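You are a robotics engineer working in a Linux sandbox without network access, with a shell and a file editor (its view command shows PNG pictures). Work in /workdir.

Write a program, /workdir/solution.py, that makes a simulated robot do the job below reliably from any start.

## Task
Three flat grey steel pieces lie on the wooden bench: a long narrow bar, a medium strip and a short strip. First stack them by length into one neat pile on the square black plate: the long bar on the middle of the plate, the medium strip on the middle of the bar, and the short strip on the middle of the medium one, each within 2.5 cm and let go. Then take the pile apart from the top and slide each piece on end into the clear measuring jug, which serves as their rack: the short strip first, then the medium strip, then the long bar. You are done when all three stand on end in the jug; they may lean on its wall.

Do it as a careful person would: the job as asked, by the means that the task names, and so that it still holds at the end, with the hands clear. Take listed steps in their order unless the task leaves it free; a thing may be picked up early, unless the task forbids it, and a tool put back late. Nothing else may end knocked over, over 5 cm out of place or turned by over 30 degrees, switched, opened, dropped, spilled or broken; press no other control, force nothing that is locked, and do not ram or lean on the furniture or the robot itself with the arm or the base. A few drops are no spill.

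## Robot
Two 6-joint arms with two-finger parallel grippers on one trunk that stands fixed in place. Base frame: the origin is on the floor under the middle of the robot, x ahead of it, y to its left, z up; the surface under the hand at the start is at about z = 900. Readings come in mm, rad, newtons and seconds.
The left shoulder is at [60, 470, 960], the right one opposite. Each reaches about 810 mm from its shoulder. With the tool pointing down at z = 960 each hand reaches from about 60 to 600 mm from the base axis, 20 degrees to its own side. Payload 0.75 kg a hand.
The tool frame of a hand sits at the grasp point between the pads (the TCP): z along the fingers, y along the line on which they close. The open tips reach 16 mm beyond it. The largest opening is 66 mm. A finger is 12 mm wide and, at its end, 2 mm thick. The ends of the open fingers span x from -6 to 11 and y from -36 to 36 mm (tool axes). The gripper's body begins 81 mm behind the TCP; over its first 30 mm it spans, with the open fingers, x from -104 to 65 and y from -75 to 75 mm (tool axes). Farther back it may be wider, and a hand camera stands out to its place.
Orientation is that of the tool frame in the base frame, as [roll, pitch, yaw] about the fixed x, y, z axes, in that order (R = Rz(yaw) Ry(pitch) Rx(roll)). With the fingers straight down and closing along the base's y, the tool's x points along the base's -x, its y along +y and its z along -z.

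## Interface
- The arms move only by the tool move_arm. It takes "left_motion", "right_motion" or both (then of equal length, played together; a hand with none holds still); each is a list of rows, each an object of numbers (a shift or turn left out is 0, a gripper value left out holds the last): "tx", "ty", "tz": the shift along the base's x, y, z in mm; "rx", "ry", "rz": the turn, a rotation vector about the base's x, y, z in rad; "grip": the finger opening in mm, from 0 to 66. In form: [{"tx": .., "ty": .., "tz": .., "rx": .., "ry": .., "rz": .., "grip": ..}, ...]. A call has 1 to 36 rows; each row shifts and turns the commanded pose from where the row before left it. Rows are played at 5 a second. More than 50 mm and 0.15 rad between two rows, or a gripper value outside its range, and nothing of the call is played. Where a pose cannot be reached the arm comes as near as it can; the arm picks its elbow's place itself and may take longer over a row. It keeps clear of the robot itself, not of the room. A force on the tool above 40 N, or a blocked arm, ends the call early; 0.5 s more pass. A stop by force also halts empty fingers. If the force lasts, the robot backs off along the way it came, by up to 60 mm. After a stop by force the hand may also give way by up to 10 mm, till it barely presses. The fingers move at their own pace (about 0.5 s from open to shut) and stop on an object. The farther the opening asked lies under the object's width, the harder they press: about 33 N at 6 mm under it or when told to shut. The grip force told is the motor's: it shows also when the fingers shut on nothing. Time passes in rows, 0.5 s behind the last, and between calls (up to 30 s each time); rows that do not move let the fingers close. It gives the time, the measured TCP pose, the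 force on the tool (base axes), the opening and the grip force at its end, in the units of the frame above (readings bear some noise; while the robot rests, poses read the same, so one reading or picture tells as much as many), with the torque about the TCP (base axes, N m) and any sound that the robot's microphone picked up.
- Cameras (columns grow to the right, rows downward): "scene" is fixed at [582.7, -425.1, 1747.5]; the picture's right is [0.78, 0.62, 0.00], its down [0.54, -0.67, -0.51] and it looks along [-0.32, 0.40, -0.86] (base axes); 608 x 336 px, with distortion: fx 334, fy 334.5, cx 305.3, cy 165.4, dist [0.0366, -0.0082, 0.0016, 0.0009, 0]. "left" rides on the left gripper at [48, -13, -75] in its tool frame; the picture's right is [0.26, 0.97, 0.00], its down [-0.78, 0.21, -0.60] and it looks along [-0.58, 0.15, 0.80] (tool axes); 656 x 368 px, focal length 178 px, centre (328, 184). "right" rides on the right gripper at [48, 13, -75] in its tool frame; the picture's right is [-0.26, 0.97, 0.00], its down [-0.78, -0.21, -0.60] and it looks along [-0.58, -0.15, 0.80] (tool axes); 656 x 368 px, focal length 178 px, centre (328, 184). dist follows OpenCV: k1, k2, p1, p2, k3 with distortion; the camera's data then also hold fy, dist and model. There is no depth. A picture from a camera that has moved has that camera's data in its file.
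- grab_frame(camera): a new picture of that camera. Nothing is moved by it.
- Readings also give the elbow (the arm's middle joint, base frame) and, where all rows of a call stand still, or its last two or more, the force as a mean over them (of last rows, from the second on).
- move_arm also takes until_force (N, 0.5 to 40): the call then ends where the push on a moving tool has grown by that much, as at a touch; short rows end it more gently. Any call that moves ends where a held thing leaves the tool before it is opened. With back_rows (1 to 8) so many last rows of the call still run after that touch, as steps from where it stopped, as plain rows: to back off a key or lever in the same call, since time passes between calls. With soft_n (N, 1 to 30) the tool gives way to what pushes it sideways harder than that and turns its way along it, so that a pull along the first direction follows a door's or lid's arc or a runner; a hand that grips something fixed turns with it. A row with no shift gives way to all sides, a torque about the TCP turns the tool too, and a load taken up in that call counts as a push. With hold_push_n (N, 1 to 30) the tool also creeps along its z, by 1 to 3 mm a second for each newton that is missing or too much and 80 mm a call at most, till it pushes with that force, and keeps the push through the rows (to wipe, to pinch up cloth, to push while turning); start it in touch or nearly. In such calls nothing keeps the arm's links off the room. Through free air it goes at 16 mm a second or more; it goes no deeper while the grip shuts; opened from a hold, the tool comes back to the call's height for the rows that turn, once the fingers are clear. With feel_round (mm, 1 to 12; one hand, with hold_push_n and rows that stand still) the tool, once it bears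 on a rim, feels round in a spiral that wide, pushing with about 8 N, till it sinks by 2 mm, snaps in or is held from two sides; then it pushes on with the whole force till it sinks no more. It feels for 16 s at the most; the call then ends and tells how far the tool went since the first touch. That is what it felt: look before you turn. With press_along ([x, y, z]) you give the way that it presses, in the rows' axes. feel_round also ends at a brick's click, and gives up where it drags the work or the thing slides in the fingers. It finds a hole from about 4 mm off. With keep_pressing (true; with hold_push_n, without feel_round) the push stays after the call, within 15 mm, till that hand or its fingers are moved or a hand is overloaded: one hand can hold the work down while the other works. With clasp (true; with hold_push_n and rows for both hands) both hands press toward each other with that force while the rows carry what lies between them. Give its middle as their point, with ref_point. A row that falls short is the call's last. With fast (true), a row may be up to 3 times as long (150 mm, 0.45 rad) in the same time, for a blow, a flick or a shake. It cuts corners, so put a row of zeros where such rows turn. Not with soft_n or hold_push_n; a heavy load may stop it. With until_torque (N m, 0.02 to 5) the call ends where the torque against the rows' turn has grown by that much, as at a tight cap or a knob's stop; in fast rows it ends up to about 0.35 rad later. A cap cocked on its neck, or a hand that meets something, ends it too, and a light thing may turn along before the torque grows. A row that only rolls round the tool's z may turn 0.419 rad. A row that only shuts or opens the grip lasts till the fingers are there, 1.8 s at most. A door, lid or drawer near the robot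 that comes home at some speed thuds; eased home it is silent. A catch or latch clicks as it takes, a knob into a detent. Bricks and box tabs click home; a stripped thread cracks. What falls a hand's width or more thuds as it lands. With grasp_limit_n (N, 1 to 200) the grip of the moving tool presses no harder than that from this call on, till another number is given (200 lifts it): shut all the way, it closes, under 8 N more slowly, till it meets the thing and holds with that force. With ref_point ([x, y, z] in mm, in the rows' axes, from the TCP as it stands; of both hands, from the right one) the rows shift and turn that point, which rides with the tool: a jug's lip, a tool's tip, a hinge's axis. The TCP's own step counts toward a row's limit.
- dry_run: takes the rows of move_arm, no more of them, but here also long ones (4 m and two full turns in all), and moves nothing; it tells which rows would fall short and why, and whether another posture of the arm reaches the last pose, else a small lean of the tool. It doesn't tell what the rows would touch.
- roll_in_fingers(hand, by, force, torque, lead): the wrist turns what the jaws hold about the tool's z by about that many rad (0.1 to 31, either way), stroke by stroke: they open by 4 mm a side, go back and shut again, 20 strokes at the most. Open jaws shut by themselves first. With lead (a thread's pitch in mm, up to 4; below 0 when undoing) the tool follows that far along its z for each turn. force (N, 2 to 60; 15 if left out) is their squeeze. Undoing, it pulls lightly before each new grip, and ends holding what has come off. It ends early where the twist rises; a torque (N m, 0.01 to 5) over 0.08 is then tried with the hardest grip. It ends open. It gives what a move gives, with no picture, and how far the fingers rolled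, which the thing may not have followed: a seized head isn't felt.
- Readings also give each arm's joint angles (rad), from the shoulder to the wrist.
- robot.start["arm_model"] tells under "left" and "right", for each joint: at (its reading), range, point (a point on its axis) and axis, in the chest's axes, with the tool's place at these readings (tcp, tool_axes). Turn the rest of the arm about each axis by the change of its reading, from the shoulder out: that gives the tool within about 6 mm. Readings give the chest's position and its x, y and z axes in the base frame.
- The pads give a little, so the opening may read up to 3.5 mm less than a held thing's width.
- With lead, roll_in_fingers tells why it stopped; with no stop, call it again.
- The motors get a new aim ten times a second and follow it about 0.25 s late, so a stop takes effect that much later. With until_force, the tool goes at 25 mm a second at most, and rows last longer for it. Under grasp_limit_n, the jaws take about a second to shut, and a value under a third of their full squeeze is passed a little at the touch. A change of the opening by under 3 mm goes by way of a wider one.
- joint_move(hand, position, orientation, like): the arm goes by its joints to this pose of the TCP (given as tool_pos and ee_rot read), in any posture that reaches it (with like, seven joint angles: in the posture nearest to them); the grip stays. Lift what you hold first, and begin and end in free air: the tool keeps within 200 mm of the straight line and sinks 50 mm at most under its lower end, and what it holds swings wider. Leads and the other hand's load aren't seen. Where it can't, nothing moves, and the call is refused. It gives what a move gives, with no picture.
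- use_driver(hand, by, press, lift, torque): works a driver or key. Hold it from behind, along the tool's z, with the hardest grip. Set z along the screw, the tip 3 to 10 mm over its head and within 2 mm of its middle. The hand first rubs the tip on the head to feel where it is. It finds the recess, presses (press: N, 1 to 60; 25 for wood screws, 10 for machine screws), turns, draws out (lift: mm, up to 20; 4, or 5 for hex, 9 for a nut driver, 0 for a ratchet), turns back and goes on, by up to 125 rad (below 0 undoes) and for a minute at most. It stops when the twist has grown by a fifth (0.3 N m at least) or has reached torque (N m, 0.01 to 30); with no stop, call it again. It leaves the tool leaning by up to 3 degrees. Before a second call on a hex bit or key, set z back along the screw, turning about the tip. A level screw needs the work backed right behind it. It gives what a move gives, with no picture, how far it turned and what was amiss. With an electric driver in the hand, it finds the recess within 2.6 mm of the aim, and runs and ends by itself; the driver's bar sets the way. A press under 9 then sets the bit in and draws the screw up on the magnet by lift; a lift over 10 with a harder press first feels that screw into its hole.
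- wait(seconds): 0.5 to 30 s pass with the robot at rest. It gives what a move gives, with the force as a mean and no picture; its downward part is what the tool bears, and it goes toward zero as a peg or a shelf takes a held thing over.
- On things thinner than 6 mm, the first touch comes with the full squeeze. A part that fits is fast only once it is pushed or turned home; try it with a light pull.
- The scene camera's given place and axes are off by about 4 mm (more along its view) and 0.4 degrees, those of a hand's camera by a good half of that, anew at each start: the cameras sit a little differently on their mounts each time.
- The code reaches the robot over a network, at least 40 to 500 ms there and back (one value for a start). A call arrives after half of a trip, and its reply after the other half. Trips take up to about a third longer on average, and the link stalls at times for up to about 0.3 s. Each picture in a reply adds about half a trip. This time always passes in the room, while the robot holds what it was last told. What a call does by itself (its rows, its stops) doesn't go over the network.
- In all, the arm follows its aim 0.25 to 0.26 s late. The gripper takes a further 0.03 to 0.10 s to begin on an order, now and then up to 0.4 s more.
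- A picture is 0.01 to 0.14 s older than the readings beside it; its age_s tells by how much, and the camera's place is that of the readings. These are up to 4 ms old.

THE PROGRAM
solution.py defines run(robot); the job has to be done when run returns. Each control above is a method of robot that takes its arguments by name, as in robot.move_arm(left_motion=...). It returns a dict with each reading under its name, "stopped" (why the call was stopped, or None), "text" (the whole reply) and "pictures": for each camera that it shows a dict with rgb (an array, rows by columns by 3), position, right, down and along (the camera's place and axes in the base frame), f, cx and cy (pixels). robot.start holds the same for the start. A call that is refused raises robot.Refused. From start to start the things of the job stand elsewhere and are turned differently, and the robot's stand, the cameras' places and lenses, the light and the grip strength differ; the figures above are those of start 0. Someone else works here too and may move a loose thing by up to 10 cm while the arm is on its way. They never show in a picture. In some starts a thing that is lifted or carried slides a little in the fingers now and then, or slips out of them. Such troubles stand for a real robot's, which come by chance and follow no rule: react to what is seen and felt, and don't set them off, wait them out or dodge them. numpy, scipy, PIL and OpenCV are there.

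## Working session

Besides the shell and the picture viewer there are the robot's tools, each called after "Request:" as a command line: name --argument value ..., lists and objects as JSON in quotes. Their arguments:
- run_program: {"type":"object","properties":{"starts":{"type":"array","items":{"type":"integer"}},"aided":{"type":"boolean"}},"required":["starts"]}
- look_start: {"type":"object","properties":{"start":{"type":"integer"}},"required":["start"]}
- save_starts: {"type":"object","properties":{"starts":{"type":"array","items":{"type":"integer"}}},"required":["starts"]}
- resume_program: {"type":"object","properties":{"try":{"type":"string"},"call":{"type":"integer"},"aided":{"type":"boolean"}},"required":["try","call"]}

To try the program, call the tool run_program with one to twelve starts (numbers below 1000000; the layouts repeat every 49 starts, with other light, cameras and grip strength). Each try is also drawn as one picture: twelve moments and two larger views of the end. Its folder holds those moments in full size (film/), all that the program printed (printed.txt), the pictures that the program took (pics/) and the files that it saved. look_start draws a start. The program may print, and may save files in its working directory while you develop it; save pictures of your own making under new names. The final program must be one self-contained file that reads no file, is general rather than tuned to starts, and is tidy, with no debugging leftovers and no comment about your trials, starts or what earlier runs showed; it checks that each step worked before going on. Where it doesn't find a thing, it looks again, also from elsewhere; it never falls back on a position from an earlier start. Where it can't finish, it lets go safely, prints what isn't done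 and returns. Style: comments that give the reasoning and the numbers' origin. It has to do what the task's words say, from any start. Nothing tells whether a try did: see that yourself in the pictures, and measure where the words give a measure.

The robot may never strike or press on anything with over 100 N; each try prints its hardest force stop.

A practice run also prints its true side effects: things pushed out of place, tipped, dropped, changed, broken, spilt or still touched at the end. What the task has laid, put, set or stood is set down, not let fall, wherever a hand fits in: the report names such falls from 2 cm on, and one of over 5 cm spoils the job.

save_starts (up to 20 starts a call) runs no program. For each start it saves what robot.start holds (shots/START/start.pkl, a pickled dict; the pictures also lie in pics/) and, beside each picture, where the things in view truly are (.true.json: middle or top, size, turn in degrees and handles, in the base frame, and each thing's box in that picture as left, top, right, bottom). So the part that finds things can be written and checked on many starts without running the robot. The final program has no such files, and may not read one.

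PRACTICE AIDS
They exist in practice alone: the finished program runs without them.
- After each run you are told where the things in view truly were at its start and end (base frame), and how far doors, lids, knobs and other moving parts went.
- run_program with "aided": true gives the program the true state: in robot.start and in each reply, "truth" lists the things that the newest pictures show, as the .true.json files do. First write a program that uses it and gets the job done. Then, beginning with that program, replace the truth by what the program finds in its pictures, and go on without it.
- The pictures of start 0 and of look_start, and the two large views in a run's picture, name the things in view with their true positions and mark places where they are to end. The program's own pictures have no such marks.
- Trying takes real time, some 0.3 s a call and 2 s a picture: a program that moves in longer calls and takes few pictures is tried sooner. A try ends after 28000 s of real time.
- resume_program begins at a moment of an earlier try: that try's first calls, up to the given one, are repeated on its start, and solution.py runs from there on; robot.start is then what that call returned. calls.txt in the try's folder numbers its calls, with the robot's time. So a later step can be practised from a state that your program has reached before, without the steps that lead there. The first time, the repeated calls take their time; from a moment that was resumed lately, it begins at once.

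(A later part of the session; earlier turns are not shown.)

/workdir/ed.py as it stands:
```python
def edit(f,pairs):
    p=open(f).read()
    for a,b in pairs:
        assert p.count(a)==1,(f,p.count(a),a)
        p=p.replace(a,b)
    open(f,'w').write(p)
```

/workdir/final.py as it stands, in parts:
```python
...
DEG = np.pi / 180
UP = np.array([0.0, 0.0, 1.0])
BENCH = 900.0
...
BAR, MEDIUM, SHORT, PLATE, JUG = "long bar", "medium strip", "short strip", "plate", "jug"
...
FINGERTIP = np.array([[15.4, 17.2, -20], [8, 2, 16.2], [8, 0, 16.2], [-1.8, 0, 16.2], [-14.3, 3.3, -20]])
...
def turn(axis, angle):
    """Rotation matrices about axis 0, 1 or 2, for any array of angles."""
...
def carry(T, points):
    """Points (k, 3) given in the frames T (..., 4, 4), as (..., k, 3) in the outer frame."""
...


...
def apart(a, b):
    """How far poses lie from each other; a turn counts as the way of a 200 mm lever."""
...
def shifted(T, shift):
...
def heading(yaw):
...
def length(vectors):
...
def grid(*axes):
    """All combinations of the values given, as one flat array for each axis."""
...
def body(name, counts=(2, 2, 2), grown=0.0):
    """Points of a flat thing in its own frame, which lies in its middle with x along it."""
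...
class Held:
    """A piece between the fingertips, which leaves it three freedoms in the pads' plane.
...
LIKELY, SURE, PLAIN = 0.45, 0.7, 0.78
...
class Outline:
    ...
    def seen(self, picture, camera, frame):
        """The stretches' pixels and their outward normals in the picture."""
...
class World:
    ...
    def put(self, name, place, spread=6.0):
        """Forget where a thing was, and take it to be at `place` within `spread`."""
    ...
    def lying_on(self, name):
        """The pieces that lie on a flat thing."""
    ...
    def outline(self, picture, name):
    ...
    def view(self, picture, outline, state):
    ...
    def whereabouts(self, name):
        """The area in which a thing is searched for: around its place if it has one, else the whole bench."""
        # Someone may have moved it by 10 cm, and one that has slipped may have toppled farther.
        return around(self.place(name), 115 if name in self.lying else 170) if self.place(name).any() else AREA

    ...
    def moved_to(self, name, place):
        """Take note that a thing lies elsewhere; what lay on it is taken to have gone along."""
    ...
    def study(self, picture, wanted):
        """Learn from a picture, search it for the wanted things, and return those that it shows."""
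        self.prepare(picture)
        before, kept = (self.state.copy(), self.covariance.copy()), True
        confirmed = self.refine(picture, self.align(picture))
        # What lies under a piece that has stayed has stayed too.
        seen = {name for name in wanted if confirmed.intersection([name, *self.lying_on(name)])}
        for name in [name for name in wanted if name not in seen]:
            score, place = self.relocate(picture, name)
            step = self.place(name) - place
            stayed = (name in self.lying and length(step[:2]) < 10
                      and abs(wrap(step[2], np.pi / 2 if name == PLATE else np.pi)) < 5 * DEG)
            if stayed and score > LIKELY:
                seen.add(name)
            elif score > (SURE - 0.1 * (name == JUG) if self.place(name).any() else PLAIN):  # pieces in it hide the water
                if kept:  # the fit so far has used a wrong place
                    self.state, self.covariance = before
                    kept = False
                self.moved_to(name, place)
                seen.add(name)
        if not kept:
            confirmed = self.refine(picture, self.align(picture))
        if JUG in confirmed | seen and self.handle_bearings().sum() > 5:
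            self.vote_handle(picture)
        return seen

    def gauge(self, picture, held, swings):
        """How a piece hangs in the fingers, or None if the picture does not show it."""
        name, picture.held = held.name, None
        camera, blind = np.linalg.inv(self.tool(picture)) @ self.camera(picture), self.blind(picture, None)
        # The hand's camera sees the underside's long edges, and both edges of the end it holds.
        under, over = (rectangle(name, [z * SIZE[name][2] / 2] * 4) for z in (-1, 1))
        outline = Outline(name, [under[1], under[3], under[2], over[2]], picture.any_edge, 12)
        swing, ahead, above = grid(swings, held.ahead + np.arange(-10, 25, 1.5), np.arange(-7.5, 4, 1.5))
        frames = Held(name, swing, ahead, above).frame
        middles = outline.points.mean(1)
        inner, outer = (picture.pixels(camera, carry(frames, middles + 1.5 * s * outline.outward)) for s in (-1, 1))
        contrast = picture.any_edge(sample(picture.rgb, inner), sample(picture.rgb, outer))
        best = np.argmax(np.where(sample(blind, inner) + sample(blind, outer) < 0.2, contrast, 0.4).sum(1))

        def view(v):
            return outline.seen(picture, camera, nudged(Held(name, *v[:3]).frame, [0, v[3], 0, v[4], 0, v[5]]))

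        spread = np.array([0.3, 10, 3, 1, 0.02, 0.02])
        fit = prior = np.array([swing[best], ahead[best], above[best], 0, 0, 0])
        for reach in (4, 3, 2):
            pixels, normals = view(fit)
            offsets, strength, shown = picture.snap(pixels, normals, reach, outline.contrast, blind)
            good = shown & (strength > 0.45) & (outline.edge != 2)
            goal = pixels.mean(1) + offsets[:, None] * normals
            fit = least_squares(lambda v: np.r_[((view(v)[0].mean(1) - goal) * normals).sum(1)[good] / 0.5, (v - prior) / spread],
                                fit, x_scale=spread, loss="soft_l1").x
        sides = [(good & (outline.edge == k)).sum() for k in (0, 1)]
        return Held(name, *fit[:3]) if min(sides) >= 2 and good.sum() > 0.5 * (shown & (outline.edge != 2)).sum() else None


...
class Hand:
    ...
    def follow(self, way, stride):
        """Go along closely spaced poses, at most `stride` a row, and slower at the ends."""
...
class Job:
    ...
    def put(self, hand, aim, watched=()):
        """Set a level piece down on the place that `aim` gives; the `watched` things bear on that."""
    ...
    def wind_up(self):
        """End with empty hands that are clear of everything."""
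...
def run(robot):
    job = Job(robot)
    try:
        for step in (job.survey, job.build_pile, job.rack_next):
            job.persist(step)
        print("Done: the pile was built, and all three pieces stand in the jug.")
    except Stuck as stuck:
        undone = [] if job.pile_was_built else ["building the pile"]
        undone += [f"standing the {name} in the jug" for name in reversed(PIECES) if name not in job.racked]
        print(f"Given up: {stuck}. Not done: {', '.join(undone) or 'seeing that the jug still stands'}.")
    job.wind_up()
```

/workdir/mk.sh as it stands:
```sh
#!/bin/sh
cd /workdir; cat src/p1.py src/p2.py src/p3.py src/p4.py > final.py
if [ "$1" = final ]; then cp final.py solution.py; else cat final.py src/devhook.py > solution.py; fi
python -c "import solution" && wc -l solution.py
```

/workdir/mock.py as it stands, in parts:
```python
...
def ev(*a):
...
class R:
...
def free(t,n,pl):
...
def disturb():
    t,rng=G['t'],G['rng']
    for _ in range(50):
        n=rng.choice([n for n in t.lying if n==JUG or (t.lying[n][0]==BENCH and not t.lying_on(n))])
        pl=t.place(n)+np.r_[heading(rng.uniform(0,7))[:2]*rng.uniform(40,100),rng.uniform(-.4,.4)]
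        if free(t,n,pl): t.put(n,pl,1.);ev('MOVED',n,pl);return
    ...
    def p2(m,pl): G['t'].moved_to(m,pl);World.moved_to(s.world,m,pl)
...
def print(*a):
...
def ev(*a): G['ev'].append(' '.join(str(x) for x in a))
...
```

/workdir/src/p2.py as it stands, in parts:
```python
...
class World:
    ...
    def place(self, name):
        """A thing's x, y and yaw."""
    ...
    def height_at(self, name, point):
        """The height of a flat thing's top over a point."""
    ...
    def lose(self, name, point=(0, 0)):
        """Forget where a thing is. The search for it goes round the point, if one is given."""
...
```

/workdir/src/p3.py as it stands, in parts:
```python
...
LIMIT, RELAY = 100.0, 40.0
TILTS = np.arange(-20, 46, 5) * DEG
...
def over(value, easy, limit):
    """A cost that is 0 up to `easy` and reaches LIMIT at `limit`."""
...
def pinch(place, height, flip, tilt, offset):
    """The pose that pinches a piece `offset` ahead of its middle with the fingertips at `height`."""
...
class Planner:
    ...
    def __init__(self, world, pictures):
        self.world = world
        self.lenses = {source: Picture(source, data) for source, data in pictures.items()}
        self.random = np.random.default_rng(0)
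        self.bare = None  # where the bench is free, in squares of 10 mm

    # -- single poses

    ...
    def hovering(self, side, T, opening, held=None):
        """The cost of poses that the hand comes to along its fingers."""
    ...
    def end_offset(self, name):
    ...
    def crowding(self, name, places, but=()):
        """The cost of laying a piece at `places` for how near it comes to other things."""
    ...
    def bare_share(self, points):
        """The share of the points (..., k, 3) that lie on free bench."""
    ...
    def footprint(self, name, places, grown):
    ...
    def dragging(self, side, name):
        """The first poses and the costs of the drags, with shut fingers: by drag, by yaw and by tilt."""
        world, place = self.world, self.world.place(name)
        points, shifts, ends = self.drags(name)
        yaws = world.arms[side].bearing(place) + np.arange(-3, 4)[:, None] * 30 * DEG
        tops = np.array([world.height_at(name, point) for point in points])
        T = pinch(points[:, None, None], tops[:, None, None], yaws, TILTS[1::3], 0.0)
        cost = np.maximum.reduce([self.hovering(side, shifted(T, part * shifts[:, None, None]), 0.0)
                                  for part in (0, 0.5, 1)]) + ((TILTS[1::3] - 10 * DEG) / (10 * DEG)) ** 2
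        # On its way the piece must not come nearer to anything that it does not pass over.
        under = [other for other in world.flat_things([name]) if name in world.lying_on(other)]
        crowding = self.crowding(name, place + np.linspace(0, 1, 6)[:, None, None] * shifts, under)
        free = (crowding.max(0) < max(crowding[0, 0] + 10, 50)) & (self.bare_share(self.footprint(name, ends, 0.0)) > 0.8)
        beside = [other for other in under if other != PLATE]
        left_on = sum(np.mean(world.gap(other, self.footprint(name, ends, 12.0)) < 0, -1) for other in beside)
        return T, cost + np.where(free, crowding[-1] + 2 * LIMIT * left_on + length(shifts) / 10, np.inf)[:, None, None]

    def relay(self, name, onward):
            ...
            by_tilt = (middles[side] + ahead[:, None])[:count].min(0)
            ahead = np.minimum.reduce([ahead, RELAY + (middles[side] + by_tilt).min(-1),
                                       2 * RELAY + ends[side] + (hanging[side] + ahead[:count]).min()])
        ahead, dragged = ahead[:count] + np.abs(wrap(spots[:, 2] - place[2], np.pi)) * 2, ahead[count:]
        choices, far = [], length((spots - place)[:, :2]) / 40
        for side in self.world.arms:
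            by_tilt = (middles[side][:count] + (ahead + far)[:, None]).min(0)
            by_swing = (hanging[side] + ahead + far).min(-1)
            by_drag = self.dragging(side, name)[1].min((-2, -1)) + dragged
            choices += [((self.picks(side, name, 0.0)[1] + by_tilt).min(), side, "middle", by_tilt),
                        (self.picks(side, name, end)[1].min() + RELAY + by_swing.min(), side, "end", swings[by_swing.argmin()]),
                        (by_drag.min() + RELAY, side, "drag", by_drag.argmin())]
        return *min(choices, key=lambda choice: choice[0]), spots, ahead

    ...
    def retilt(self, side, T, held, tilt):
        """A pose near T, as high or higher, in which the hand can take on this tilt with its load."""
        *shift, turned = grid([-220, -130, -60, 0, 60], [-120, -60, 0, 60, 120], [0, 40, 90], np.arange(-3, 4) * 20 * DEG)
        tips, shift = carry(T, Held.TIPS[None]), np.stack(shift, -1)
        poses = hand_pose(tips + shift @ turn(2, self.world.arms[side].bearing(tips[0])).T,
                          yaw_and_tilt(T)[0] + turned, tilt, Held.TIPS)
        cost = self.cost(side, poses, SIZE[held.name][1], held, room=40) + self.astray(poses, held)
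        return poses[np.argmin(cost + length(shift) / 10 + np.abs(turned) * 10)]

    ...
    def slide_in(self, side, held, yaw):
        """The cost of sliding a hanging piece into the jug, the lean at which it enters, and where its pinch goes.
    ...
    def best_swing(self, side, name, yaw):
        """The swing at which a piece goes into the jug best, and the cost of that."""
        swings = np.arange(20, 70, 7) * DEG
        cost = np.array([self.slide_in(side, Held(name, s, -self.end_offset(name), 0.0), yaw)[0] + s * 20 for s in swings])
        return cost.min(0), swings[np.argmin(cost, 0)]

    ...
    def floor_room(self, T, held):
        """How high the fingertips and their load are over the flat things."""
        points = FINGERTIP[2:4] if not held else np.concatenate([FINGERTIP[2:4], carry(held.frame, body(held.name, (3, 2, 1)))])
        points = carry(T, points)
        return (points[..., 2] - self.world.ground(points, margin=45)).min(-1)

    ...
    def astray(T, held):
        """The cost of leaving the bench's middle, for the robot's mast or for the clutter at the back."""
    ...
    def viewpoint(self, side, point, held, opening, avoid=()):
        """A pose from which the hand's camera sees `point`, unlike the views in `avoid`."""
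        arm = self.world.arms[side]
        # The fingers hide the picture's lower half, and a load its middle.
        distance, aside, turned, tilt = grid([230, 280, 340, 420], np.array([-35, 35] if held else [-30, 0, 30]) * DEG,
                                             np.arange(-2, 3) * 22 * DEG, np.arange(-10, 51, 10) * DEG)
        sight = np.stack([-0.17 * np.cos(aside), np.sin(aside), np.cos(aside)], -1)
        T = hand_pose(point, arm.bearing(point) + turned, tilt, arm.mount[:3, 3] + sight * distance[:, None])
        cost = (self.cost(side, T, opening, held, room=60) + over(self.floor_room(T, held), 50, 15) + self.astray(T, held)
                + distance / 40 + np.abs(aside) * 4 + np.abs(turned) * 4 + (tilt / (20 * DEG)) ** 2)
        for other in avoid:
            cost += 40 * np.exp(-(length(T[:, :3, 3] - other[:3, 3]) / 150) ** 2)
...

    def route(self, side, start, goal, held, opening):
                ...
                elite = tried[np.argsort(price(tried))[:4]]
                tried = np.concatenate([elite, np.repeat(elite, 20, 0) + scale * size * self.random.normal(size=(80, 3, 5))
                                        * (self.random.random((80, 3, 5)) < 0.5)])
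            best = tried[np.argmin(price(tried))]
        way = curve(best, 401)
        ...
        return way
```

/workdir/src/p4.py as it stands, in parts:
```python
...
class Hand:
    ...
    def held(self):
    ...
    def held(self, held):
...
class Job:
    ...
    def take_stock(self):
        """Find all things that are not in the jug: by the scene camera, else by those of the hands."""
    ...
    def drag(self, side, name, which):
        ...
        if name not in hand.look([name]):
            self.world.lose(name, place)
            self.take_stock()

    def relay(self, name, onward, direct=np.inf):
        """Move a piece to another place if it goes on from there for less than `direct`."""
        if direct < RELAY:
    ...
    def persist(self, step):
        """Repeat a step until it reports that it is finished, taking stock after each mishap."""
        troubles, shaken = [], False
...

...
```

```bash
cd /workdir && export OMP_NUM_THREADS=1 && cat > e23.py <<'EOF'
from ed import edit
edit('src/p3.py',[('''        tops = np.array([world.height_at(name, point) for point in points])
        T = pinch(points[:, None, None], tops[:, None, None], yaws, TILTS[1::3], 0.0)
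        cost = np.maximum.reduce([self.hovering(side, shifted(T, part * shifts[:, None, None]), 0.0)
                                  for part in (0, 0.5, 1)]) + ((TILTS[1::3] - 10 * DEG) / (10 * DEG)) ** 2
''','''        tops = np.array([world.height_at(name, point) for point in points])
        tilts = np.arange(-20, 21, 10) * DEG  # flatter fingers slide over the steel
        T = pinch(points[:, None, None], tops[:, None, None], yaws, tilts, 0.0)
        cost = np.maximum.reduce([self.hovering(side, shifted(T, part * shifts[:, None, None]), 0.0)
                                  for part in (0, 0.5, 1)]) + ((tilts - 5 * DEG) / (10 * DEG)) ** 2
        cost += sum(RELAY * (apart(T, vain) < 25) for vain in self.vain_drags)
'''),
('''        self.bare = None  # where the bench is free, in squares of 10 mm
''','''        self.bare = None  # where the bench is free, in squares of 10 mm
        self.vain_drags = []  # poses from which a piece did not follow the fingers
'''),
('''        free = (crowding.max(0) < max(crowding[0, 0] + 10, 50)) & (self.bare_share(self.footprint(name, ends, 0.0)) > 0.8)
''','''        free = crowding.max(0) < max(crowding[0, 0] + 10, 50)
        free &= self.bare_share(self.footprint(name, ends, 0.0)) > 0.8
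'''),
('''            by_drag = self.dragging(side, name)[1].min((-2, -1)) + dragged
''','''            by_drag = self.dragging(side, name)[1].min((-2, -1)) + dragged
            swing = swings[by_swing.argmin()]
'''),
('''side, "end", swings[by_swing.argmin()]),''','''side, "end", swing),'''),
('''        *shift, turned = grid([-220, -130, -60, 0, 60], [-120, -60, 0, 60, 120], [0, 40, 90], np.arange(-3, 4) * 20 * DEG)
''','''        *shift, turned = grid([-220, -130, -60, 0, 60], [-120, -60, 0, 60, 120], [0, 40, 90],
                              np.arange(-3, 4) * 20 * DEG)
'''),
('''        cost = np.array([self.slide_in(side, Held(name, s, -self.end_offset(name), 0.0), yaw)[0] + s * 20 for s in swings])
''','''        cost = np.array([self.slide_in(side, Held(name, swing, -self.end_offset(name), 0.0), yaw)[0] + swing * 20
                         for swing in swings])
'''),
('''        points = FINGERTIP[2:4] if not held else np.concatenate([FINGERTIP[2:4], carry(held.frame, body(held.name, (3, 2, 1)))])
        points = carry(T, points)
''','''        load = [carry(held.frame, body(held.name, (3, 2, 1)))] if held else []
        points = carry(T, np.concatenate([FINGERTIP[2:4], *load]))
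'''),
('''        cost = (self.cost(side, T, opening, held, room=60) + over(self.floor_room(T, held), 50, 15) + self.astray(T, held)
                + distance / 40 + np.abs(aside) * 4 + np.abs(turned) * 4 + (tilt / (20 * DEG)) ** 2)
''','''        cost = self.cost(side, T, opening, held, room=60) + over(self.floor_room(T, held), 50, 15)
        cost += self.astray(T, held) + distance / 40 + (np.abs(aside) + np.abs(turned)) * 4 + (tilt / (20 * DEG)) ** 2
'''),
('''                tried = np.concatenate([elite, np.repeat(elite, 20, 0) + scale * size * self.random.normal(size=(80, 3, 5))
                                        * (self.random.random((80, 3, 5)) < 0.5)])
''','''                changes = self.random.normal(size=(80, 3, 5)) * (self.random.random((80, 3, 5)) < 0.5)
                tried = np.concatenate([elite, np.repeat(elite, 20, 0) + scale * size * changes])
'''),
])
edit('src/p4.py',[('''            self.world.lose(name, place)
            self.take_stock()
''','''            self.world.lose(name, place)
            self.take_stock()
        if length((self.world.place(name) - place)[:2]) > 0.7 * length(shift):
            planner.vain_drags.append(start)
'''),
('''        """Repeat a step''','''        """Repeat a step'''),
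])
EOF
python e23.py && sed -n '625p;643p;679p;682p' src/p2.py && awk 'length>120{print FILENAME":"FNR": "$0}' src/p[134].py && ./mk.sh && (nohup python mock.py 0 48 1 -n -2 -v > dev/mockA.txt 2>&1 &) ; timeout 570 python mock.py 1 47 1 -n -2 -v > dev/mockB.txt 2>&1; grep -h "^[0-9]" dev/mockA.txt dev/mockB.txt | sort -n | cut -c1-150
```

```text
            self.put(rider, np.array(place) * [1, 1, 0] + turn(2, turned) @ (self.place(rider) - old * [1, 1, 0]) + UP * turned)
            elif score > (SURE - 0.1 * (name == JUG) if self.place(name).any() else PLAIN):  # pieces in it hide the water
            fit = least_squares(lambda v: np.r_[((view(v)[0].mean(1) - goal) * normals).sum(1)[good] / 0.5, (v - prior) / spread],
        return Held(name, *fit[:3]) if min(sides) >= 2 and good.sum() > 0.5 * (shown & (outline.edge != 2)).sum() else None
src/p4.py:647:                 hand.follow(way_out[np.argmin(length((way_out - hand.pose)[:, :3, 3])):75 if not hand.held else 100], 12.0)
2249 solution.py
0 ok picks 8 calls 220 room -1 slide_in/follow z1021 w56 t30 strain 22  22s 
1 ok picks 7 calls 191 room 8  strain 17  21s 
2 ok picks 6 calls 170 room -0 slide_in/follow z1021 w56 t30 strain 8  8s 
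3 ok picks 6 calls 171 room 8  strain 8  9s 
4 ok picks 7 calls 187 room 8  strain 2  16s 
5 ok picks 6 calls 180 room 7  strain 40  15s drag
6 ok picks 8 calls 219 room 7  strain 8  32s 
7 ok picks 7 calls 197 room 7  strain 19  17s 
8 ok picks 10 calls 254 room 8  strain 5  41s 
9 ok picks 7 calls 200 room 8  strain 49  27s 
10 ok picks 8 calls 211 room 8  strain 2  25s 
11 ok picks 6 calls 172 room 8  strain 5  9s 
12 ok picks 7 calls 194 room -0  z1015 w50 t30 strain 53  18s 
13 ok picks 6 calls 172 room 5  strain 11  19s 
14 ok picks 7 calls 191 room -1 slide_in/follow z1021 w56 t30 strain 6  13s 
15 ok picks 6 calls 168 room 3  strain 30  7s 
16 ok picks 6 calls 168 room 6  strain 19  8s 
17 ok picks 10 calls 283 room -1 slide_in/follow z1021 w56 t30 strain 21  60s 
18 ok picks 6 calls 174 room -2  z1015 w50 t34 strain 23  6s 
19 ok picks 6 calls 169 room 6  strain 16  9s 
20 ok picks 6 calls 169 room 8  strain 8  6s 
21 ok picks 6 calls 168 room -0  z1015 w50 t30 strain 9  6s 
22 ok picks 6 calls 170 room 7  strain 14  7s 
23 ok picks 6 calls 181 room 7  strain 26  13s 
24 ok picks 6 calls 169 room 7  strain 12  7s 
25 ok picks 6 calls 171 room 8  strain 13  6s 
26 ok picks 6 calls 170 room -1 slide_in/follow z1021 w56 t30 strain 2  6s 
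27 ok picks 8 calls 216 room 7  strain 10  22s 
28 ok picks 6 calls 169 room 3  strain 33  7s 
29 ok picks 9 calls 225 room 7  strain 3  24s 
30 ok picks 8 calls 213 room 7  strain 11  22s 
31 ok picks 6 calls 169 room 7  strain 10  7s 
32 ok picks 10 calls 262 room -1 slide_in/follow z1021 w56 t30 strain 33  31s 
33 ok picks 6 calls 171 room 8  strain 6  6s 
34 ok picks 6 calls 168 room 5  strain 15  14s 
35 ok picks 6 calls 170 room 8  strain 11  15s 
36 ok picks 7 calls 190 room -3  z1015 w50 t37 strain 48  14s 
37 ok picks 7 calls 195 room -0  z1015 w50 t30 strain 33  16s 
38 ok picks 7 calls 203 room -0 slide_in/follow z1021 w56 t30 strain 28  18s drag
39 ok picks 10 calls 256 room 3  strain 7  33s 
40 ok picks 6 calls 171 room 8  strain 25  10s 
41 ok picks 10 calls 253 room -6  z1015 w50 t44 strain 32  31s 
42 ok picks 7 calls 213 room 8  strain 10  20s drag
43 ok picks 8 calls 213 room 8  strain 9  19s 
44 ok picks 8 calls 212 room 8  strain 4  21s 
45 ok picks 6 calls 172 room 7  strain 4  7s 
46 ok picks 6 calls 173 room 8  strain 20  6s 
47 ok picks 6 calls 170 room 3  strain 35  13s 
48 ok picks 6 calls 168 room 6  strain 9  7s 
```

```bash
cd /workdir && export OMP_NUM_THREADS=1 && cat > e24.py <<'EOF'
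from ed import edit
edit('src/p2.py',[('''            self.put(rider, np.array(place) * [1, 1, 0] + turn(2, turned) @ (self.place(rider) - old * [1, 1, 0]) + UP * turned)
''','''            self.put(rider, [*place[:2], turned] + turn(2, turned) @ (self.place(rider) - old * [1, 1, 0]))
'''),
('''            if stayed and score > LIKELY:
                seen.add(name)
            elif score > (SURE - 0.1 * (name == JUG) if self.place(name).any() else PLAIN):  # pieces in it hide the water
''','''            near = SURE - 0.1 * (name == JUG)  # the pieces in it hide some of its water
            if stayed and score > LIKELY:
                seen.add(name)
            elif score > (near if self.place(name).any() else PLAIN):
'''),
('''        spread = np.array([0.3, 10, 3, 1, 0.02, 0.02])
''','''        def misfit(v):  # in units of the half pixel that an edge is good to, and of the spread
            return np.r_[((view(v)[0].mean(1) - goal) * normals).sum(1)[good] / 0.5, (v - prior) / spread]

        spread = np.array([0.3, 10, 3, 1, 0.02, 0.02])
'''),
('''            good = shown & (strength > 0.45) & (outline.edge != 2)
''','''            shown &= outline.edge != 2
            good = shown & (strength > 0.45)
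'''),
('''            fit = least_squares(lambda v: np.r_[((view(v)[0].mean(1) - goal) * normals).sum(1)[good] / 0.5, (v - prior) / spread],
                                fit, x_scale=spread, loss="soft_l1").x
''','''            fit = least_squares(misfit, fit, x_scale=spread, loss="soft_l1").x
'''),
('0.5 * (shown & (outline.edge != 2)).sum() else None','0.5 * shown.sum() else None'),
('''        """The area in which a thing is searched for: around its place if it has one, else the whole bench."""''',
 '''        """The area in which a thing is searched for: around its place if it has one, else the whole bench."""'''),
])
edit('src/p4.py',[('''                hand.follow(way_out[np.argmin(length((way_out - hand.pose)[:, :3, 3])):75 if not hand.held else 100], 12.0)
''','''                first = np.argmin(length((way_out - hand.pose)[:, :3, 3]))
                hand.follow(way_out[first:100 if hand.held else 75], 12.0)  # empty fingers are clear sooner
'''),
('''undone) or 'seeing that the jug still stands'}.")
    job.wind_up()
''','''undone) or 'seeing that the jug still stands'}.")
    finally:
        job.wind_up()
'''),
])
EOF
python e24.py && ./mk.sh && awk 'length>120{print FILENAME":"FNR": "$0}' final.py; python - <<'EOF'
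import numpy as np
exec(open('/workdir/src/p1.py').read())
place=(1.,2.,.3);old=np.array([5.,6,.1]);r=np.array([7.,9,.5]);turned=.2
print(np.array(place) * [1, 1, 0] + turn(2, turned) @ (r - old * [1, 1, 0]) + UP * turned,[*place[:2], turned] + turn(2, turned) @ (r - old * [1, 1, 0]))
EOF
python - <<'EOF'
s=open('/workdir/mock.py').read()
s=s.replace('''        n=rng.choice([n for n in t.lying if n==JUG or (t.lying[n][0]==BENCH and not t.lying_on(n))])
''','''        n=rng.choice([n for n in t.lying if n==JUG or ((t.lying[n][0]==BENCH or '-w' in sys.argv) and not t.lying_on(n)) or n==PLATE and '-w' in sys.argv])
        if n==PLATE and t.lying_on(n):
            pl=t.place(n)+np.r_[heading(rng.uniform(0,7))[:2]*rng.uniform(40,100),rng.uniform(-.3,.3)];u=copy.deepcopy(t);u.moved_to(n,pl);riders=t.lying_on(n);v=copy.deepcopy(u)
            for m in riders+[n]: del v.lying[m]
            if all(free(v,m,u.place(m)) for m in riders+[n]): t.moved_to(n,pl);ev('MOVED pile',pl);return
            continue
''')
open('/workdir/mock.py','w').write(s)
EOF
(nohup sh -c 'python mock.py 0 48 11 -w; python mock.py 0 48 12 -w' > dev/mock11.txt 2>&1 &)
```

```text
2255 solution.py
[2.36412516 5.3375384  0.7       ] [2.36412516 5.3375384  0.7       ]
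```

Request:
run_program --starts '[152,185,238,158,162,163,165,166,167,169,170,171]' --aided true

```text
start 152: the program ran to its end; ended at 593 s after 434 calls; force stops 1, the hardest at 40 N; side effects: none; picture: runs/035_start152/film.png
truly, at the start (base frame, mm): sawn flat bar middle [394.0, -193.0, 905.0], turned -180.0 degrees; scaly cover plate middle [403.0, -3.0, 903.0], turned 81.0 degrees; long butt strip middle [467.0, -268.0, 904.0], turned -180.0 degrees; short butt strip middle [423.0, 315.0, 904.0], turned -180.0 degrees; jug top [368.0, 193.0, 904.0], turned 15.0 degrees; water jug middle [382.0, 197.0, 972.0], turned 15.0 degrees
truly, at the end (base frame, mm): sawn flat bar middle [381.0, 181.0, 1001.0], turned -43.0 degrees; scaly cover plate middle [403.0, -3.0, 903.0], turned 81.0 degrees; long butt strip middle [376.0, 186.0, 971.0], turned -43.0 degrees; short butt strip middle [378.0, 184.0, 957.0], turned -43.0 degrees; vice screw bar middle [180.0, 820.0, 946.0], turned to -0.0 degrees (shut 0.0, open 200.0); water jug middle [384.0, 195.0, 972.0], turned 14.0 degrees
truly, parts that move: vice jaw slides from 0 (shut) to 80 (open) mm: -0 at the start, -0 to -0 on the way, -0 at the end; vice screw bar turns from 0 (shut) to 200 (open) degrees: -0 at the start, -0 to -0 on the way, -0 at the end; left fitting bench drawer slides from 0 (shut) to 415 (open) mm: 0 at the start, 0 to 0 on the way, 0 at the end
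[590] Done: the pile was built, and all three pieces stand in the jug.
END ('lon', 121, 904.0, 15) ('med', 121, 904.0, 8) ('sho', 123, 904.0, 11)
calls 434 looks 47 cpu 49

start 185: the program ran to its end; ended at 484 s after 438 calls; force stops 0; side effects: none; picture: runs/035_start185/film.png
truly, at the start (base frame, mm): sawn flat bar middle [437.0, -369.0, 905.0], turned 180.0 degrees; scaly cover plate middle [450.0, -218.0, 903.0], turned -151.0 degrees; long butt strip middle [370.0, -435.0, 904.0], turned 180.0 degrees; short butt strip middle [406.0, 189.0, 904.0], turned 180.0 degrees; jug top [366.0, 25.0, 904.0], turned 35.0 degrees; vice jaw middle [305.0, 770.0, 970.0], slid to -0.0 (shut 0.0, open 80.0); vice screw bar middle [230.0, 770.0, 946.0], turned to -0.0 degrees (shut 0.0, open 200.0); water jug middle [378.0, 33.0, 972.0], turned 35.0 degrees
truly, at the end (base frame, mm): sawn flat bar middle [368.0, 48.0, 1008.0], turned 64.0 degrees; scaly cover plate middle [450.0, -218.0, 903.0], turned -151.0 degrees; long butt strip middle [370.0, 32.0, 969.0], turned 50.0 degrees; short butt strip middle [373.0, 35.0, 955.0], turned -131.0 degrees; jug top [368.0, 28.0, 904.0], turned 36.0 degrees
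truly, parts that move: vice jaw slides from 0 (shut) to 80 (open) mm: -0 at the start, -0 to -0 on the way, -0 at the end; vice screw bar turns from 0 (shut) to 200 (open) degrees: -0 at the start, -0 to -0 on the way, -0 at the end; left fitting bench drawer slides from 0 (shut) to 415 (open) mm: 0 at the start, 0 to 0 on the way, 0 at the end; right fitting bench drawer slides from 0 (shut) to 415 (open) mm: 0 at the start, 0 to 0 on the way, 0 at the end
[482] Done: the pile was built, and all three pieces stand in the jug.
END ('lon', 122, 911.0, 19) ('med', 123, 904.0, 4) ('sho', 126, 904.0, 8)
calls 438 looks 47 cpu 37

start 238: the program ran to its end; ended at 597 s after 414 calls; force stops 0; side effects: none; picture: runs/035_start238/film.png
truly, at the start (base frame, mm): sawn flat bar middle [509.0, -260.0, 905.0], turned 180.0 degrees; scaly cover plate middle [472.0, -97.0, 903.0], turned -132.0 degrees; long butt strip middle [360.0, -326.0, 904.0], turned 180.0 degrees; short butt strip middle [516.0, 302.0, 904.0], turned 180.0 degrees; water jug middle [514.0, 196.0, 972.0], turned -3.0 degrees; right fitting bench drawer middle [498.0, -129.0, 778.0], slid to 0.0 (shut 0.0, open 415.0)
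truly, at the end (base frame, mm): sawn flat bar middle [515.0, 187.0, 1005.0], turned 149.0 degrees; scaly cover plate middle [472.0, -97.0, 903.0], turned -132.0 degrees; long butt strip middle [505.0, 193.0, 970.0], turned 148.0 degrees
truly, parts that move: right fitting bench drawer slides from 0 (shut) to 415 (open) mm: 0 at the start, 0 to 0 on the way, 0 at the end; left fitting bench drawer slides from 0 (shut) to 415 (open) mm: 0 at the start, 0 to 0 on the way, 0 at the end; vice jaw slides from 0 (shut) to 80 (open) mm: -0 at the start, -0 to -0 on the way, -0 at the end; vice screw bar turns from 0 (shut) to 200 (open) degrees: -0 at the start, -0 to -0 on the way, -0 at the end
[594] Done: the pile was built, and all three pieces stand in the jug.
END ('lon', 122, 909.0, 17) ('med', 122, 904.0, 6) ('sho', 125, 904.0, 9)
calls 414 looks 40 cpu 38

start 158: the program ran to its end; ended at 531 s after 360 calls; force stops 1, the hardest at 40 N; side effects: none; picture: runs/035_start158/film.png
truly, at the start (base frame, mm): sawn flat bar middle [354.0, -228.0, 905.0], turned 180.0 degrees; scaly cover plate middle [316.0, -120.0, 903.0], turned 180.0 degrees; long butt strip middle [424.0, -373.0, 904.0], turned 180.0 degrees; short butt strip middle [316.0, 286.0, 904.0], turned 180.0 degrees; jug top [382.0, 66.0, 904.0], turned 106.0 degrees; water jug middle [378.0, 80.0, 972.0], turned 106.0 degrees
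truly, at the end (base frame, mm): sawn flat bar middle [395.0, 49.0, 1003.0], turned 129.0 degrees; scaly cover plate middle [316.0, -120.0, 903.0], turned 180.0 degrees; long butt strip middle [385.0, 56.0, 969.0], turned 129.0 degrees; short butt strip middle [387.0, 50.0, 955.0], turned -46.0 degrees; vice jaw middle [255.0, 720.0, 970.0], slid to -0.0 (shut 0.0, open 80.0); vice screw bar middle [180.0, 720.0, 946.0], turned to -0.0 degrees (shut 0.0, open 200.0); sanding block middle [626.0, -450.0, 915.0], turned 180.0 degrees
truly, parts that move: vice jaw slides from 0 (shut) to 80 (open) mm: -0 at the start, -0 to -0 on the way, -0 at the end; vice screw bar turns from 0 (shut) to 200 (open) degrees: -0 at the start, -0 to -0 on the way, -0 at the end; left fitting bench drawer slides from 0 (shut) to 415 (open) mm: 0 at the start, 0 to 0 on the way, 0 at the end
[528] Done: the pile was built, and all three pieces stand in the jug.
END ('lon', 123, 908.0, 18) ('med', 123, 904.0, 8) ('sho', 126, 904.0, 14)
calls 360 looks 36 cpu 26

start 162: the program ran to its end; ended at 531 s after 361 calls; force stops 0; side effects: none; picture: runs/035_start162/film.png
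truly, at the start (base frame, mm): sawn flat bar middle [526.0, -258.0, 905.0], turned 180.0 degrees; scaly cover plate middle [355.0, -100.0, 903.0], turned 112.0 degrees; long butt strip middle [547.0, -310.0, 904.0], turned 180.0 degrees; short butt strip middle [415.0, 288.0, 904.0], turned 180.0 degrees; water jug middle [476.0, 102.0, 972.0], turned -99.0 degrees; bench grinder wheels middle [550.0, -1080.0, 1025.0], turned to 0.0 degrees (shut 0.0, open 180.0)
truly, at the end (base frame, mm): sawn flat bar middle [501.0, 108.0, 1007.0], turned 149.0 degrees; scaly cover plate middle [355.0, -100.0, 903.0], turned 112.0 degrees; long butt strip middle [486.0, 111.0, 969.0], turned 139.0 degrees; short butt strip middle [489.0, 109.0, 955.0], turned -41.0 degrees
truly, parts that move: bench grinder wheels turns from 0 (shut) to 180 (open) degrees: 0 at the start, 0 to 0 on the way, 0 at the end; right fitting bench drawer slides from 0 (shut) to 415 (open) mm: 0 at the start, 0 to 0 on the way, 0 at the end; vice jaw slides from 0 (shut) to 80 (open) mm: -0 at the start, -0 to -0 on the way, -0 at the end; vice screw bar turns from 0 (shut) to 200 (open) degrees: -0 at the start, -0 to -0 on the way, -0 at the end
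[528] Done: the pile was built, and all three pieces stand in the jug.
END ('lon', 123, 911.0, 20) ('med', 123, 904.0, 5) ('sho', 126, 904.0, 8)
calls 361 looks 41 cpu 28

start 163: the program ran to its end; ended at 429 s after 390 calls; force stops 0; side effects: none; picture: runs/035_start163/film.png
truly, at the start (base frame, mm): sawn flat bar middle [351.0, -181.0, 905.0], turned 180.0 degrees; scaly cover plate middle [359.0, -61.0, 903.0], turned 174.0 degrees; long butt strip middle [522.0, -261.0, 904.0], turned 180.0 degrees; short butt strip middle [320.0, 359.0, 904.0], turned 180.0 degrees; water jug middle [482.0, 119.0, 972.0], turned -91.0 degrees
truly, at the end (base frame, mm): sawn flat bar middle [493.0, 113.0, 1007.0], turned 132.0 degrees; scaly cover plate middle [359.0, -61.0, 903.0], turned 174.0 degrees; long butt strip middle [488.0, 128.0, 969.0], turned 141.0 degrees; short butt strip middle [490.0, 125.0, 955.0], turned -39.0 degrees; vice jaw middle [255.0, 820.0, 970.0], slid to -0.0 (shut 0.0, open 80.0); vice screw bar middle [180.0, 820.0, 946.0], turned to -0.0 degrees (shut 0.0, open 200.0)
truly, parts that move: vice jaw slides from 0 (shut) to 80 (open) mm: -0 at the start, -0 to -0 on the way, -0 at the end; vice screw bar turns from 0 (shut) to 200 (open) degrees: -0 at the start, -0 to -0 on the way, -0 at the end; left fitting bench drawer slides from 0 (shut) to 415 (open) mm: 0 at the start, 0 to 0 on the way, 0 at the end
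[156] Trying again: the short strip has slipped out of the fingers.
[428] Done: the pile was built, and all three pieces stand in the jug.
END ('lon', 123, 911.0, 20) ('med', 123, 904.0, 5) ('sho', 126, 904.0, 8)
calls 390 looks 42 cpu 29

start 165: the program ran to its end; ended at 435 s after 376 calls; force stops 0; side effects: none; picture: runs/035_start165/film.png
truly, at the start (base frame, mm): sawn flat bar middle [348.0, -215.0, 905.0], turned -180.0 degrees; scaly cover plate middle [366.0, -95.0, 903.0], turned 8.0 degrees; long butt strip middle [416.0, -377.0, 904.0], turned -180.0 degrees; short butt strip middle [326.0, 281.0, 904.0], turned -180.0 degrees; water jug middle [538.0, 51.0, 972.0], turned -104.0 degrees
truly, at the end (base frame, mm): sawn flat bar middle [547.0, 52.0, 1007.0], turned 136.0 degrees; scaly cover plate middle [366.0, -95.0, 903.0], turned 8.0 degrees; long butt strip middle [537.0, 63.0, 969.0], turned 137.0 degrees; short butt strip middle [540.0, 60.0, 955.0], turned -43.0 degrees
truly, parts that move: vice jaw slides from 0 (shut) to 80 (open) mm: -0 at the start, -0 to -0 on the way, -0 at the end; vice screw bar turns from 0 (shut) to 200 (open) degrees: -0 at the start, -0 to -0 on the way, -0 at the end; left fitting bench drawer slides from 0 (shut) to 415 (open) mm: 0 at the start, 0 to 0 on the way, 0 at the end
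[433] Done: the pile was built, and all three pieces stand in the jug.
END ('lon', 123, 912.0, 19) ('med', 123, 904.0, 4) ('sho', 126, 904.0, 8)
calls 376 looks 39 cpu 27

start 166: the program ran to its end; ended at 455 s after 367 calls; force stops 0; side effects: none; picture: runs/035_start166/film.png
truly, at the start (base frame, mm): sawn flat bar middle [454.0, -119.0, 905.0], turned -180.0 degrees; scaly cover plate middle [356.0, -20.0, 903.0], turned -180.0 degrees; long butt strip middle [506.0, -206.0, 904.0], turned -180.0 degrees; short butt strip middle [421.0, 422.0, 904.0], turned -180.0 degrees; water jug middle [495.0, 137.0, 972.0], turned 5.0 degrees; right fitting bench drawer middle [498.0, -129.0, 778.0], slid to 0.0 (shut 0.0, open 415.0)
truly, at the end (base frame, mm): sawn flat bar middle [493.0, 115.0, 1007.0], turned 136.0 degrees; scaly cover plate middle [356.0, -20.0, 903.0], turned -180.0 degrees; long butt strip middle [486.0, 130.0, 969.0], turned 146.0 degrees; short butt strip middle [489.0, 127.0, 955.0], turned -34.0 degrees; vice jaw middle [305.0, 820.0, 970.0], slid to -0.0 (shut 0.0, open 80.0); vice screw bar middle [230.0, 820.0, 946.0], turned to -0.0 degrees (shut 0.0, open 200.0)
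truly, parts that move: right fitting bench drawer slides from 0 (shut) to 415 (open) mm: 0 at the start, 0 to 0 on the way, 0 at the end; vice jaw slides from 0 (shut) to 80 (open) mm: -0 at the start, -0 to -0 on the way, -0 at the end; vice screw bar turns from 0 (shut) to 200 (open) degrees: -0 at the start, -0 to -0 on the way, -0 at the end
[453] Done: the pile was built, and all three pieces stand in the jug.
END ('lon', 123, 911.0, 20) ('med', 123, 904.0, 4) ('sho', 126, 904.0, 8)
calls 367 looks 42 cpu 31

start 167: the program ran to its end; ended at 545 s after 371 calls; force stops 0; side effects: none; picture: runs/035_start167/film.png
truly, at the start (base frame, mm): sawn flat bar middle [453.0, -116.0, 905.0], turned 180.0 degrees; scaly cover plate middle [328.0, 71.0, 903.0], turned 160.0 degrees; long butt strip middle [466.0, -185.0, 904.0], turned 180.0 degrees; short butt strip middle [374.0, 334.0, 904.0], turned 180.0 degrees; water jug middle [552.0, 261.0, 972.0], turned -2.0 degrees
truly, at the end (base frame, mm): sawn flat bar middle [551.0, 252.0, 1002.0], turned 156.0 degrees; scaly cover plate middle [328.0, 71.0, 903.0], turned 160.0 degrees; long butt strip middle [544.0, 259.0, 970.0], turned 161.0 degrees; short butt strip middle [548.0, 258.0, 956.0], turned -19.0 degrees; water jug middle [552.0, 262.0, 972.0], turned -2.0 degrees
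truly, parts that move: vice jaw slides from 0 (shut) to 80 (open) mm: -0 at the start, -0 to -0 on the way, -0 at the end; vice screw bar turns from 0 (shut) to 200 (open) degrees: -0 at the start, -0 to -0 on the way, -0 at the end
[542] Done: the pile was built, and all three pieces stand in the jug.
END ('lon', 121, 905.0, 17) ('med', 121, 904.0, 7) ('sho', 124, 904.0, 11)
calls 371 looks 40 cpu 30

start 169: the program ran to its end; ended at 410 s after 369 calls; force stops 0; side effects: none; picture: runs/035_start169/film.png
truly, at the start (base frame, mm): sawn flat bar middle [457.0, -132.0, 905.0], turned 180.0 degrees; scaly cover plate middle [396.0, -6.0, 903.0], turned 11.0 degrees; long butt strip middle [458.0, -288.0, 904.0], turned 180.0 degrees; short butt strip middle [513.0, 316.0, 904.0], turned 180.0 degrees; water jug middle [308.0, 193.0, 972.0], turned 101.0 degrees
truly, at the end (base frame, mm): sawn flat bar middle [322.0, 165.0, 1001.0], turned 129.0 degrees; scaly cover plate middle [396.0, -6.0, 903.0], turned 11.0 degrees; long butt strip middle [316.0, 170.0, 970.0], turned 129.0 degrees; short butt strip middle [315.0, 161.0, 956.0], turned -46.0 degrees; vice jaw middle [255.0, 670.0, 970.0], slid to -0.0 (shut 0.0, open 80.0); vice screw bar middle [180.0, 670.0, 946.0], turned to -0.0 degrees (shut 0.0, open 200.0); water jug middle [310.0, 192.0, 972.0], turned 100.0 degrees
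truly, parts that move: vice jaw slides from 0 (shut) to 80 (open) mm: -0 at the start, -0 to -0 on the way, -0 at the end; vice screw bar turns from 0 (shut) to 200 (open) degrees: -0 at the start, -0 to -0 on the way, -0 at the end
[408] Done: the pile was built, and all three pieces stand in the jug.
END ('lon', 121, 904.0, 15) ('med', 121, 904.0, 8) ('sho', 124, 904.0, 16)
calls 369 looks 38 cpu 30

start 170: the program ran to its end; ended at 534 s after 432 calls; force stops 0; side effects: none; picture: runs/035_start170/film.png
truly, at the start (base frame, mm): sawn flat bar middle [525.0, -156.0, 905.0], turned 180.0 degrees; scaly cover plate middle [440.0, -35.0, 903.0], turned -97.0 degrees; long butt strip middle [496.0, -281.0, 904.0], turned 180.0 degrees; short butt strip middle [443.0, 378.0, 904.0], turned 180.0 degrees; water jug middle [368.0, 164.0, 972.0], turned -60.0 degrees; bench grinder wheels middle [550.0, -1080.0, 1025.0], turned to 0.0 degrees (shut 0.0, open 180.0)
truly, at the end (base frame, mm): sawn flat bar middle [378.0, 162.0, 1001.0], turned -44.0 degrees; scaly cover plate middle [440.0, -35.0, 903.0], turned -97.0 degrees; long butt strip middle [372.0, 168.0, 971.0], turned -44.0 degrees
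truly, parts that move: bench grinder wheels turns from 0 (shut) to 180 (open) degrees: 0 at the start, 0 to 0 on the way, 0 at the end; right fitting bench drawer slides from 0 (shut) to 415 (open) mm: 0 at the start, 0 to 0 on the way, 0 at the end; vice jaw slides from 0 (shut) to 80 (open) mm: -0 at the start, -0 to -0 on the way, -0 at the end; vice screw bar turns from 0 (shut) to 200 (open) degrees: -0 at the start, -0 to -0 on the way, -0 at the end
[532] Done: the pile was built, and all three pieces stand in the jug.
END ('lon', 121, 904.0, 15) ('med', 121, 904.0, 7) ('sho', 123, 904.0, 11)
calls 432 looks 48 cpu 39

start 171: the program ran to its end; ended at 465 s after 359 calls; force stops 0; side effects: none; picture: runs/035_start171/film.png
truly, at the start (base frame, mm): sawn flat bar middle [349.0, -127.0, 905.0], turned 180.0 degrees; scaly cover plate middle [390.0, -14.0, 903.0], turned 180.0 degrees; long butt strip middle [367.0, -278.0, 904.0], turned 180.0 degrees; short butt strip middle [476.0, 342.0, 904.0], turned 180.0 degrees; jug top [381.0, 156.0, 904.0], turned 164.0 degrees; water jug middle [367.0, 160.0, 972.0], turned 164.0 degrees
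truly, at the end (base frame, mm): sawn flat bar middle [400.0, 143.0, 1006.0], turned -41.0 degrees; scaly cover plate middle [390.0, -14.0, 903.0], turned 180.0 degrees; long butt strip middle [390.0, 154.0, 969.0], turned -38.0 degrees; short butt strip middle [394.0, 153.0, 954.0], turned -45.0 degrees; vice jaw middle [255.0, 670.0, 970.0], slid to -0.0 (shut 0.0, open 80.0); vice screw bar middle [180.0, 670.0, 946.0], turned to -0.0 degrees (shut 0.0, open 200.0)
truly, parts that move: vice jaw slides from 0 (shut) to 80 (open) mm: -0 at the start, -0 to -0 on the way, -0 at the end; vice screw bar turns from 0 (shut) to 200 (open) degrees: -0 at the start, -0 to -0 on the way, -0 at the end; right fitting bench drawer slides from 0 (shut) to 415 (open) mm: 0 at the start, 0 to 0 on the way, 0 at the end
[463] Done: the pile was built, and all three pieces stand in the jug.
END ('lon', 125, 912.0, 21) ('med', 125, 904.0, 8) ('sho', 128, 904.0, 12)
calls 359 looks 39 cpu 31
```

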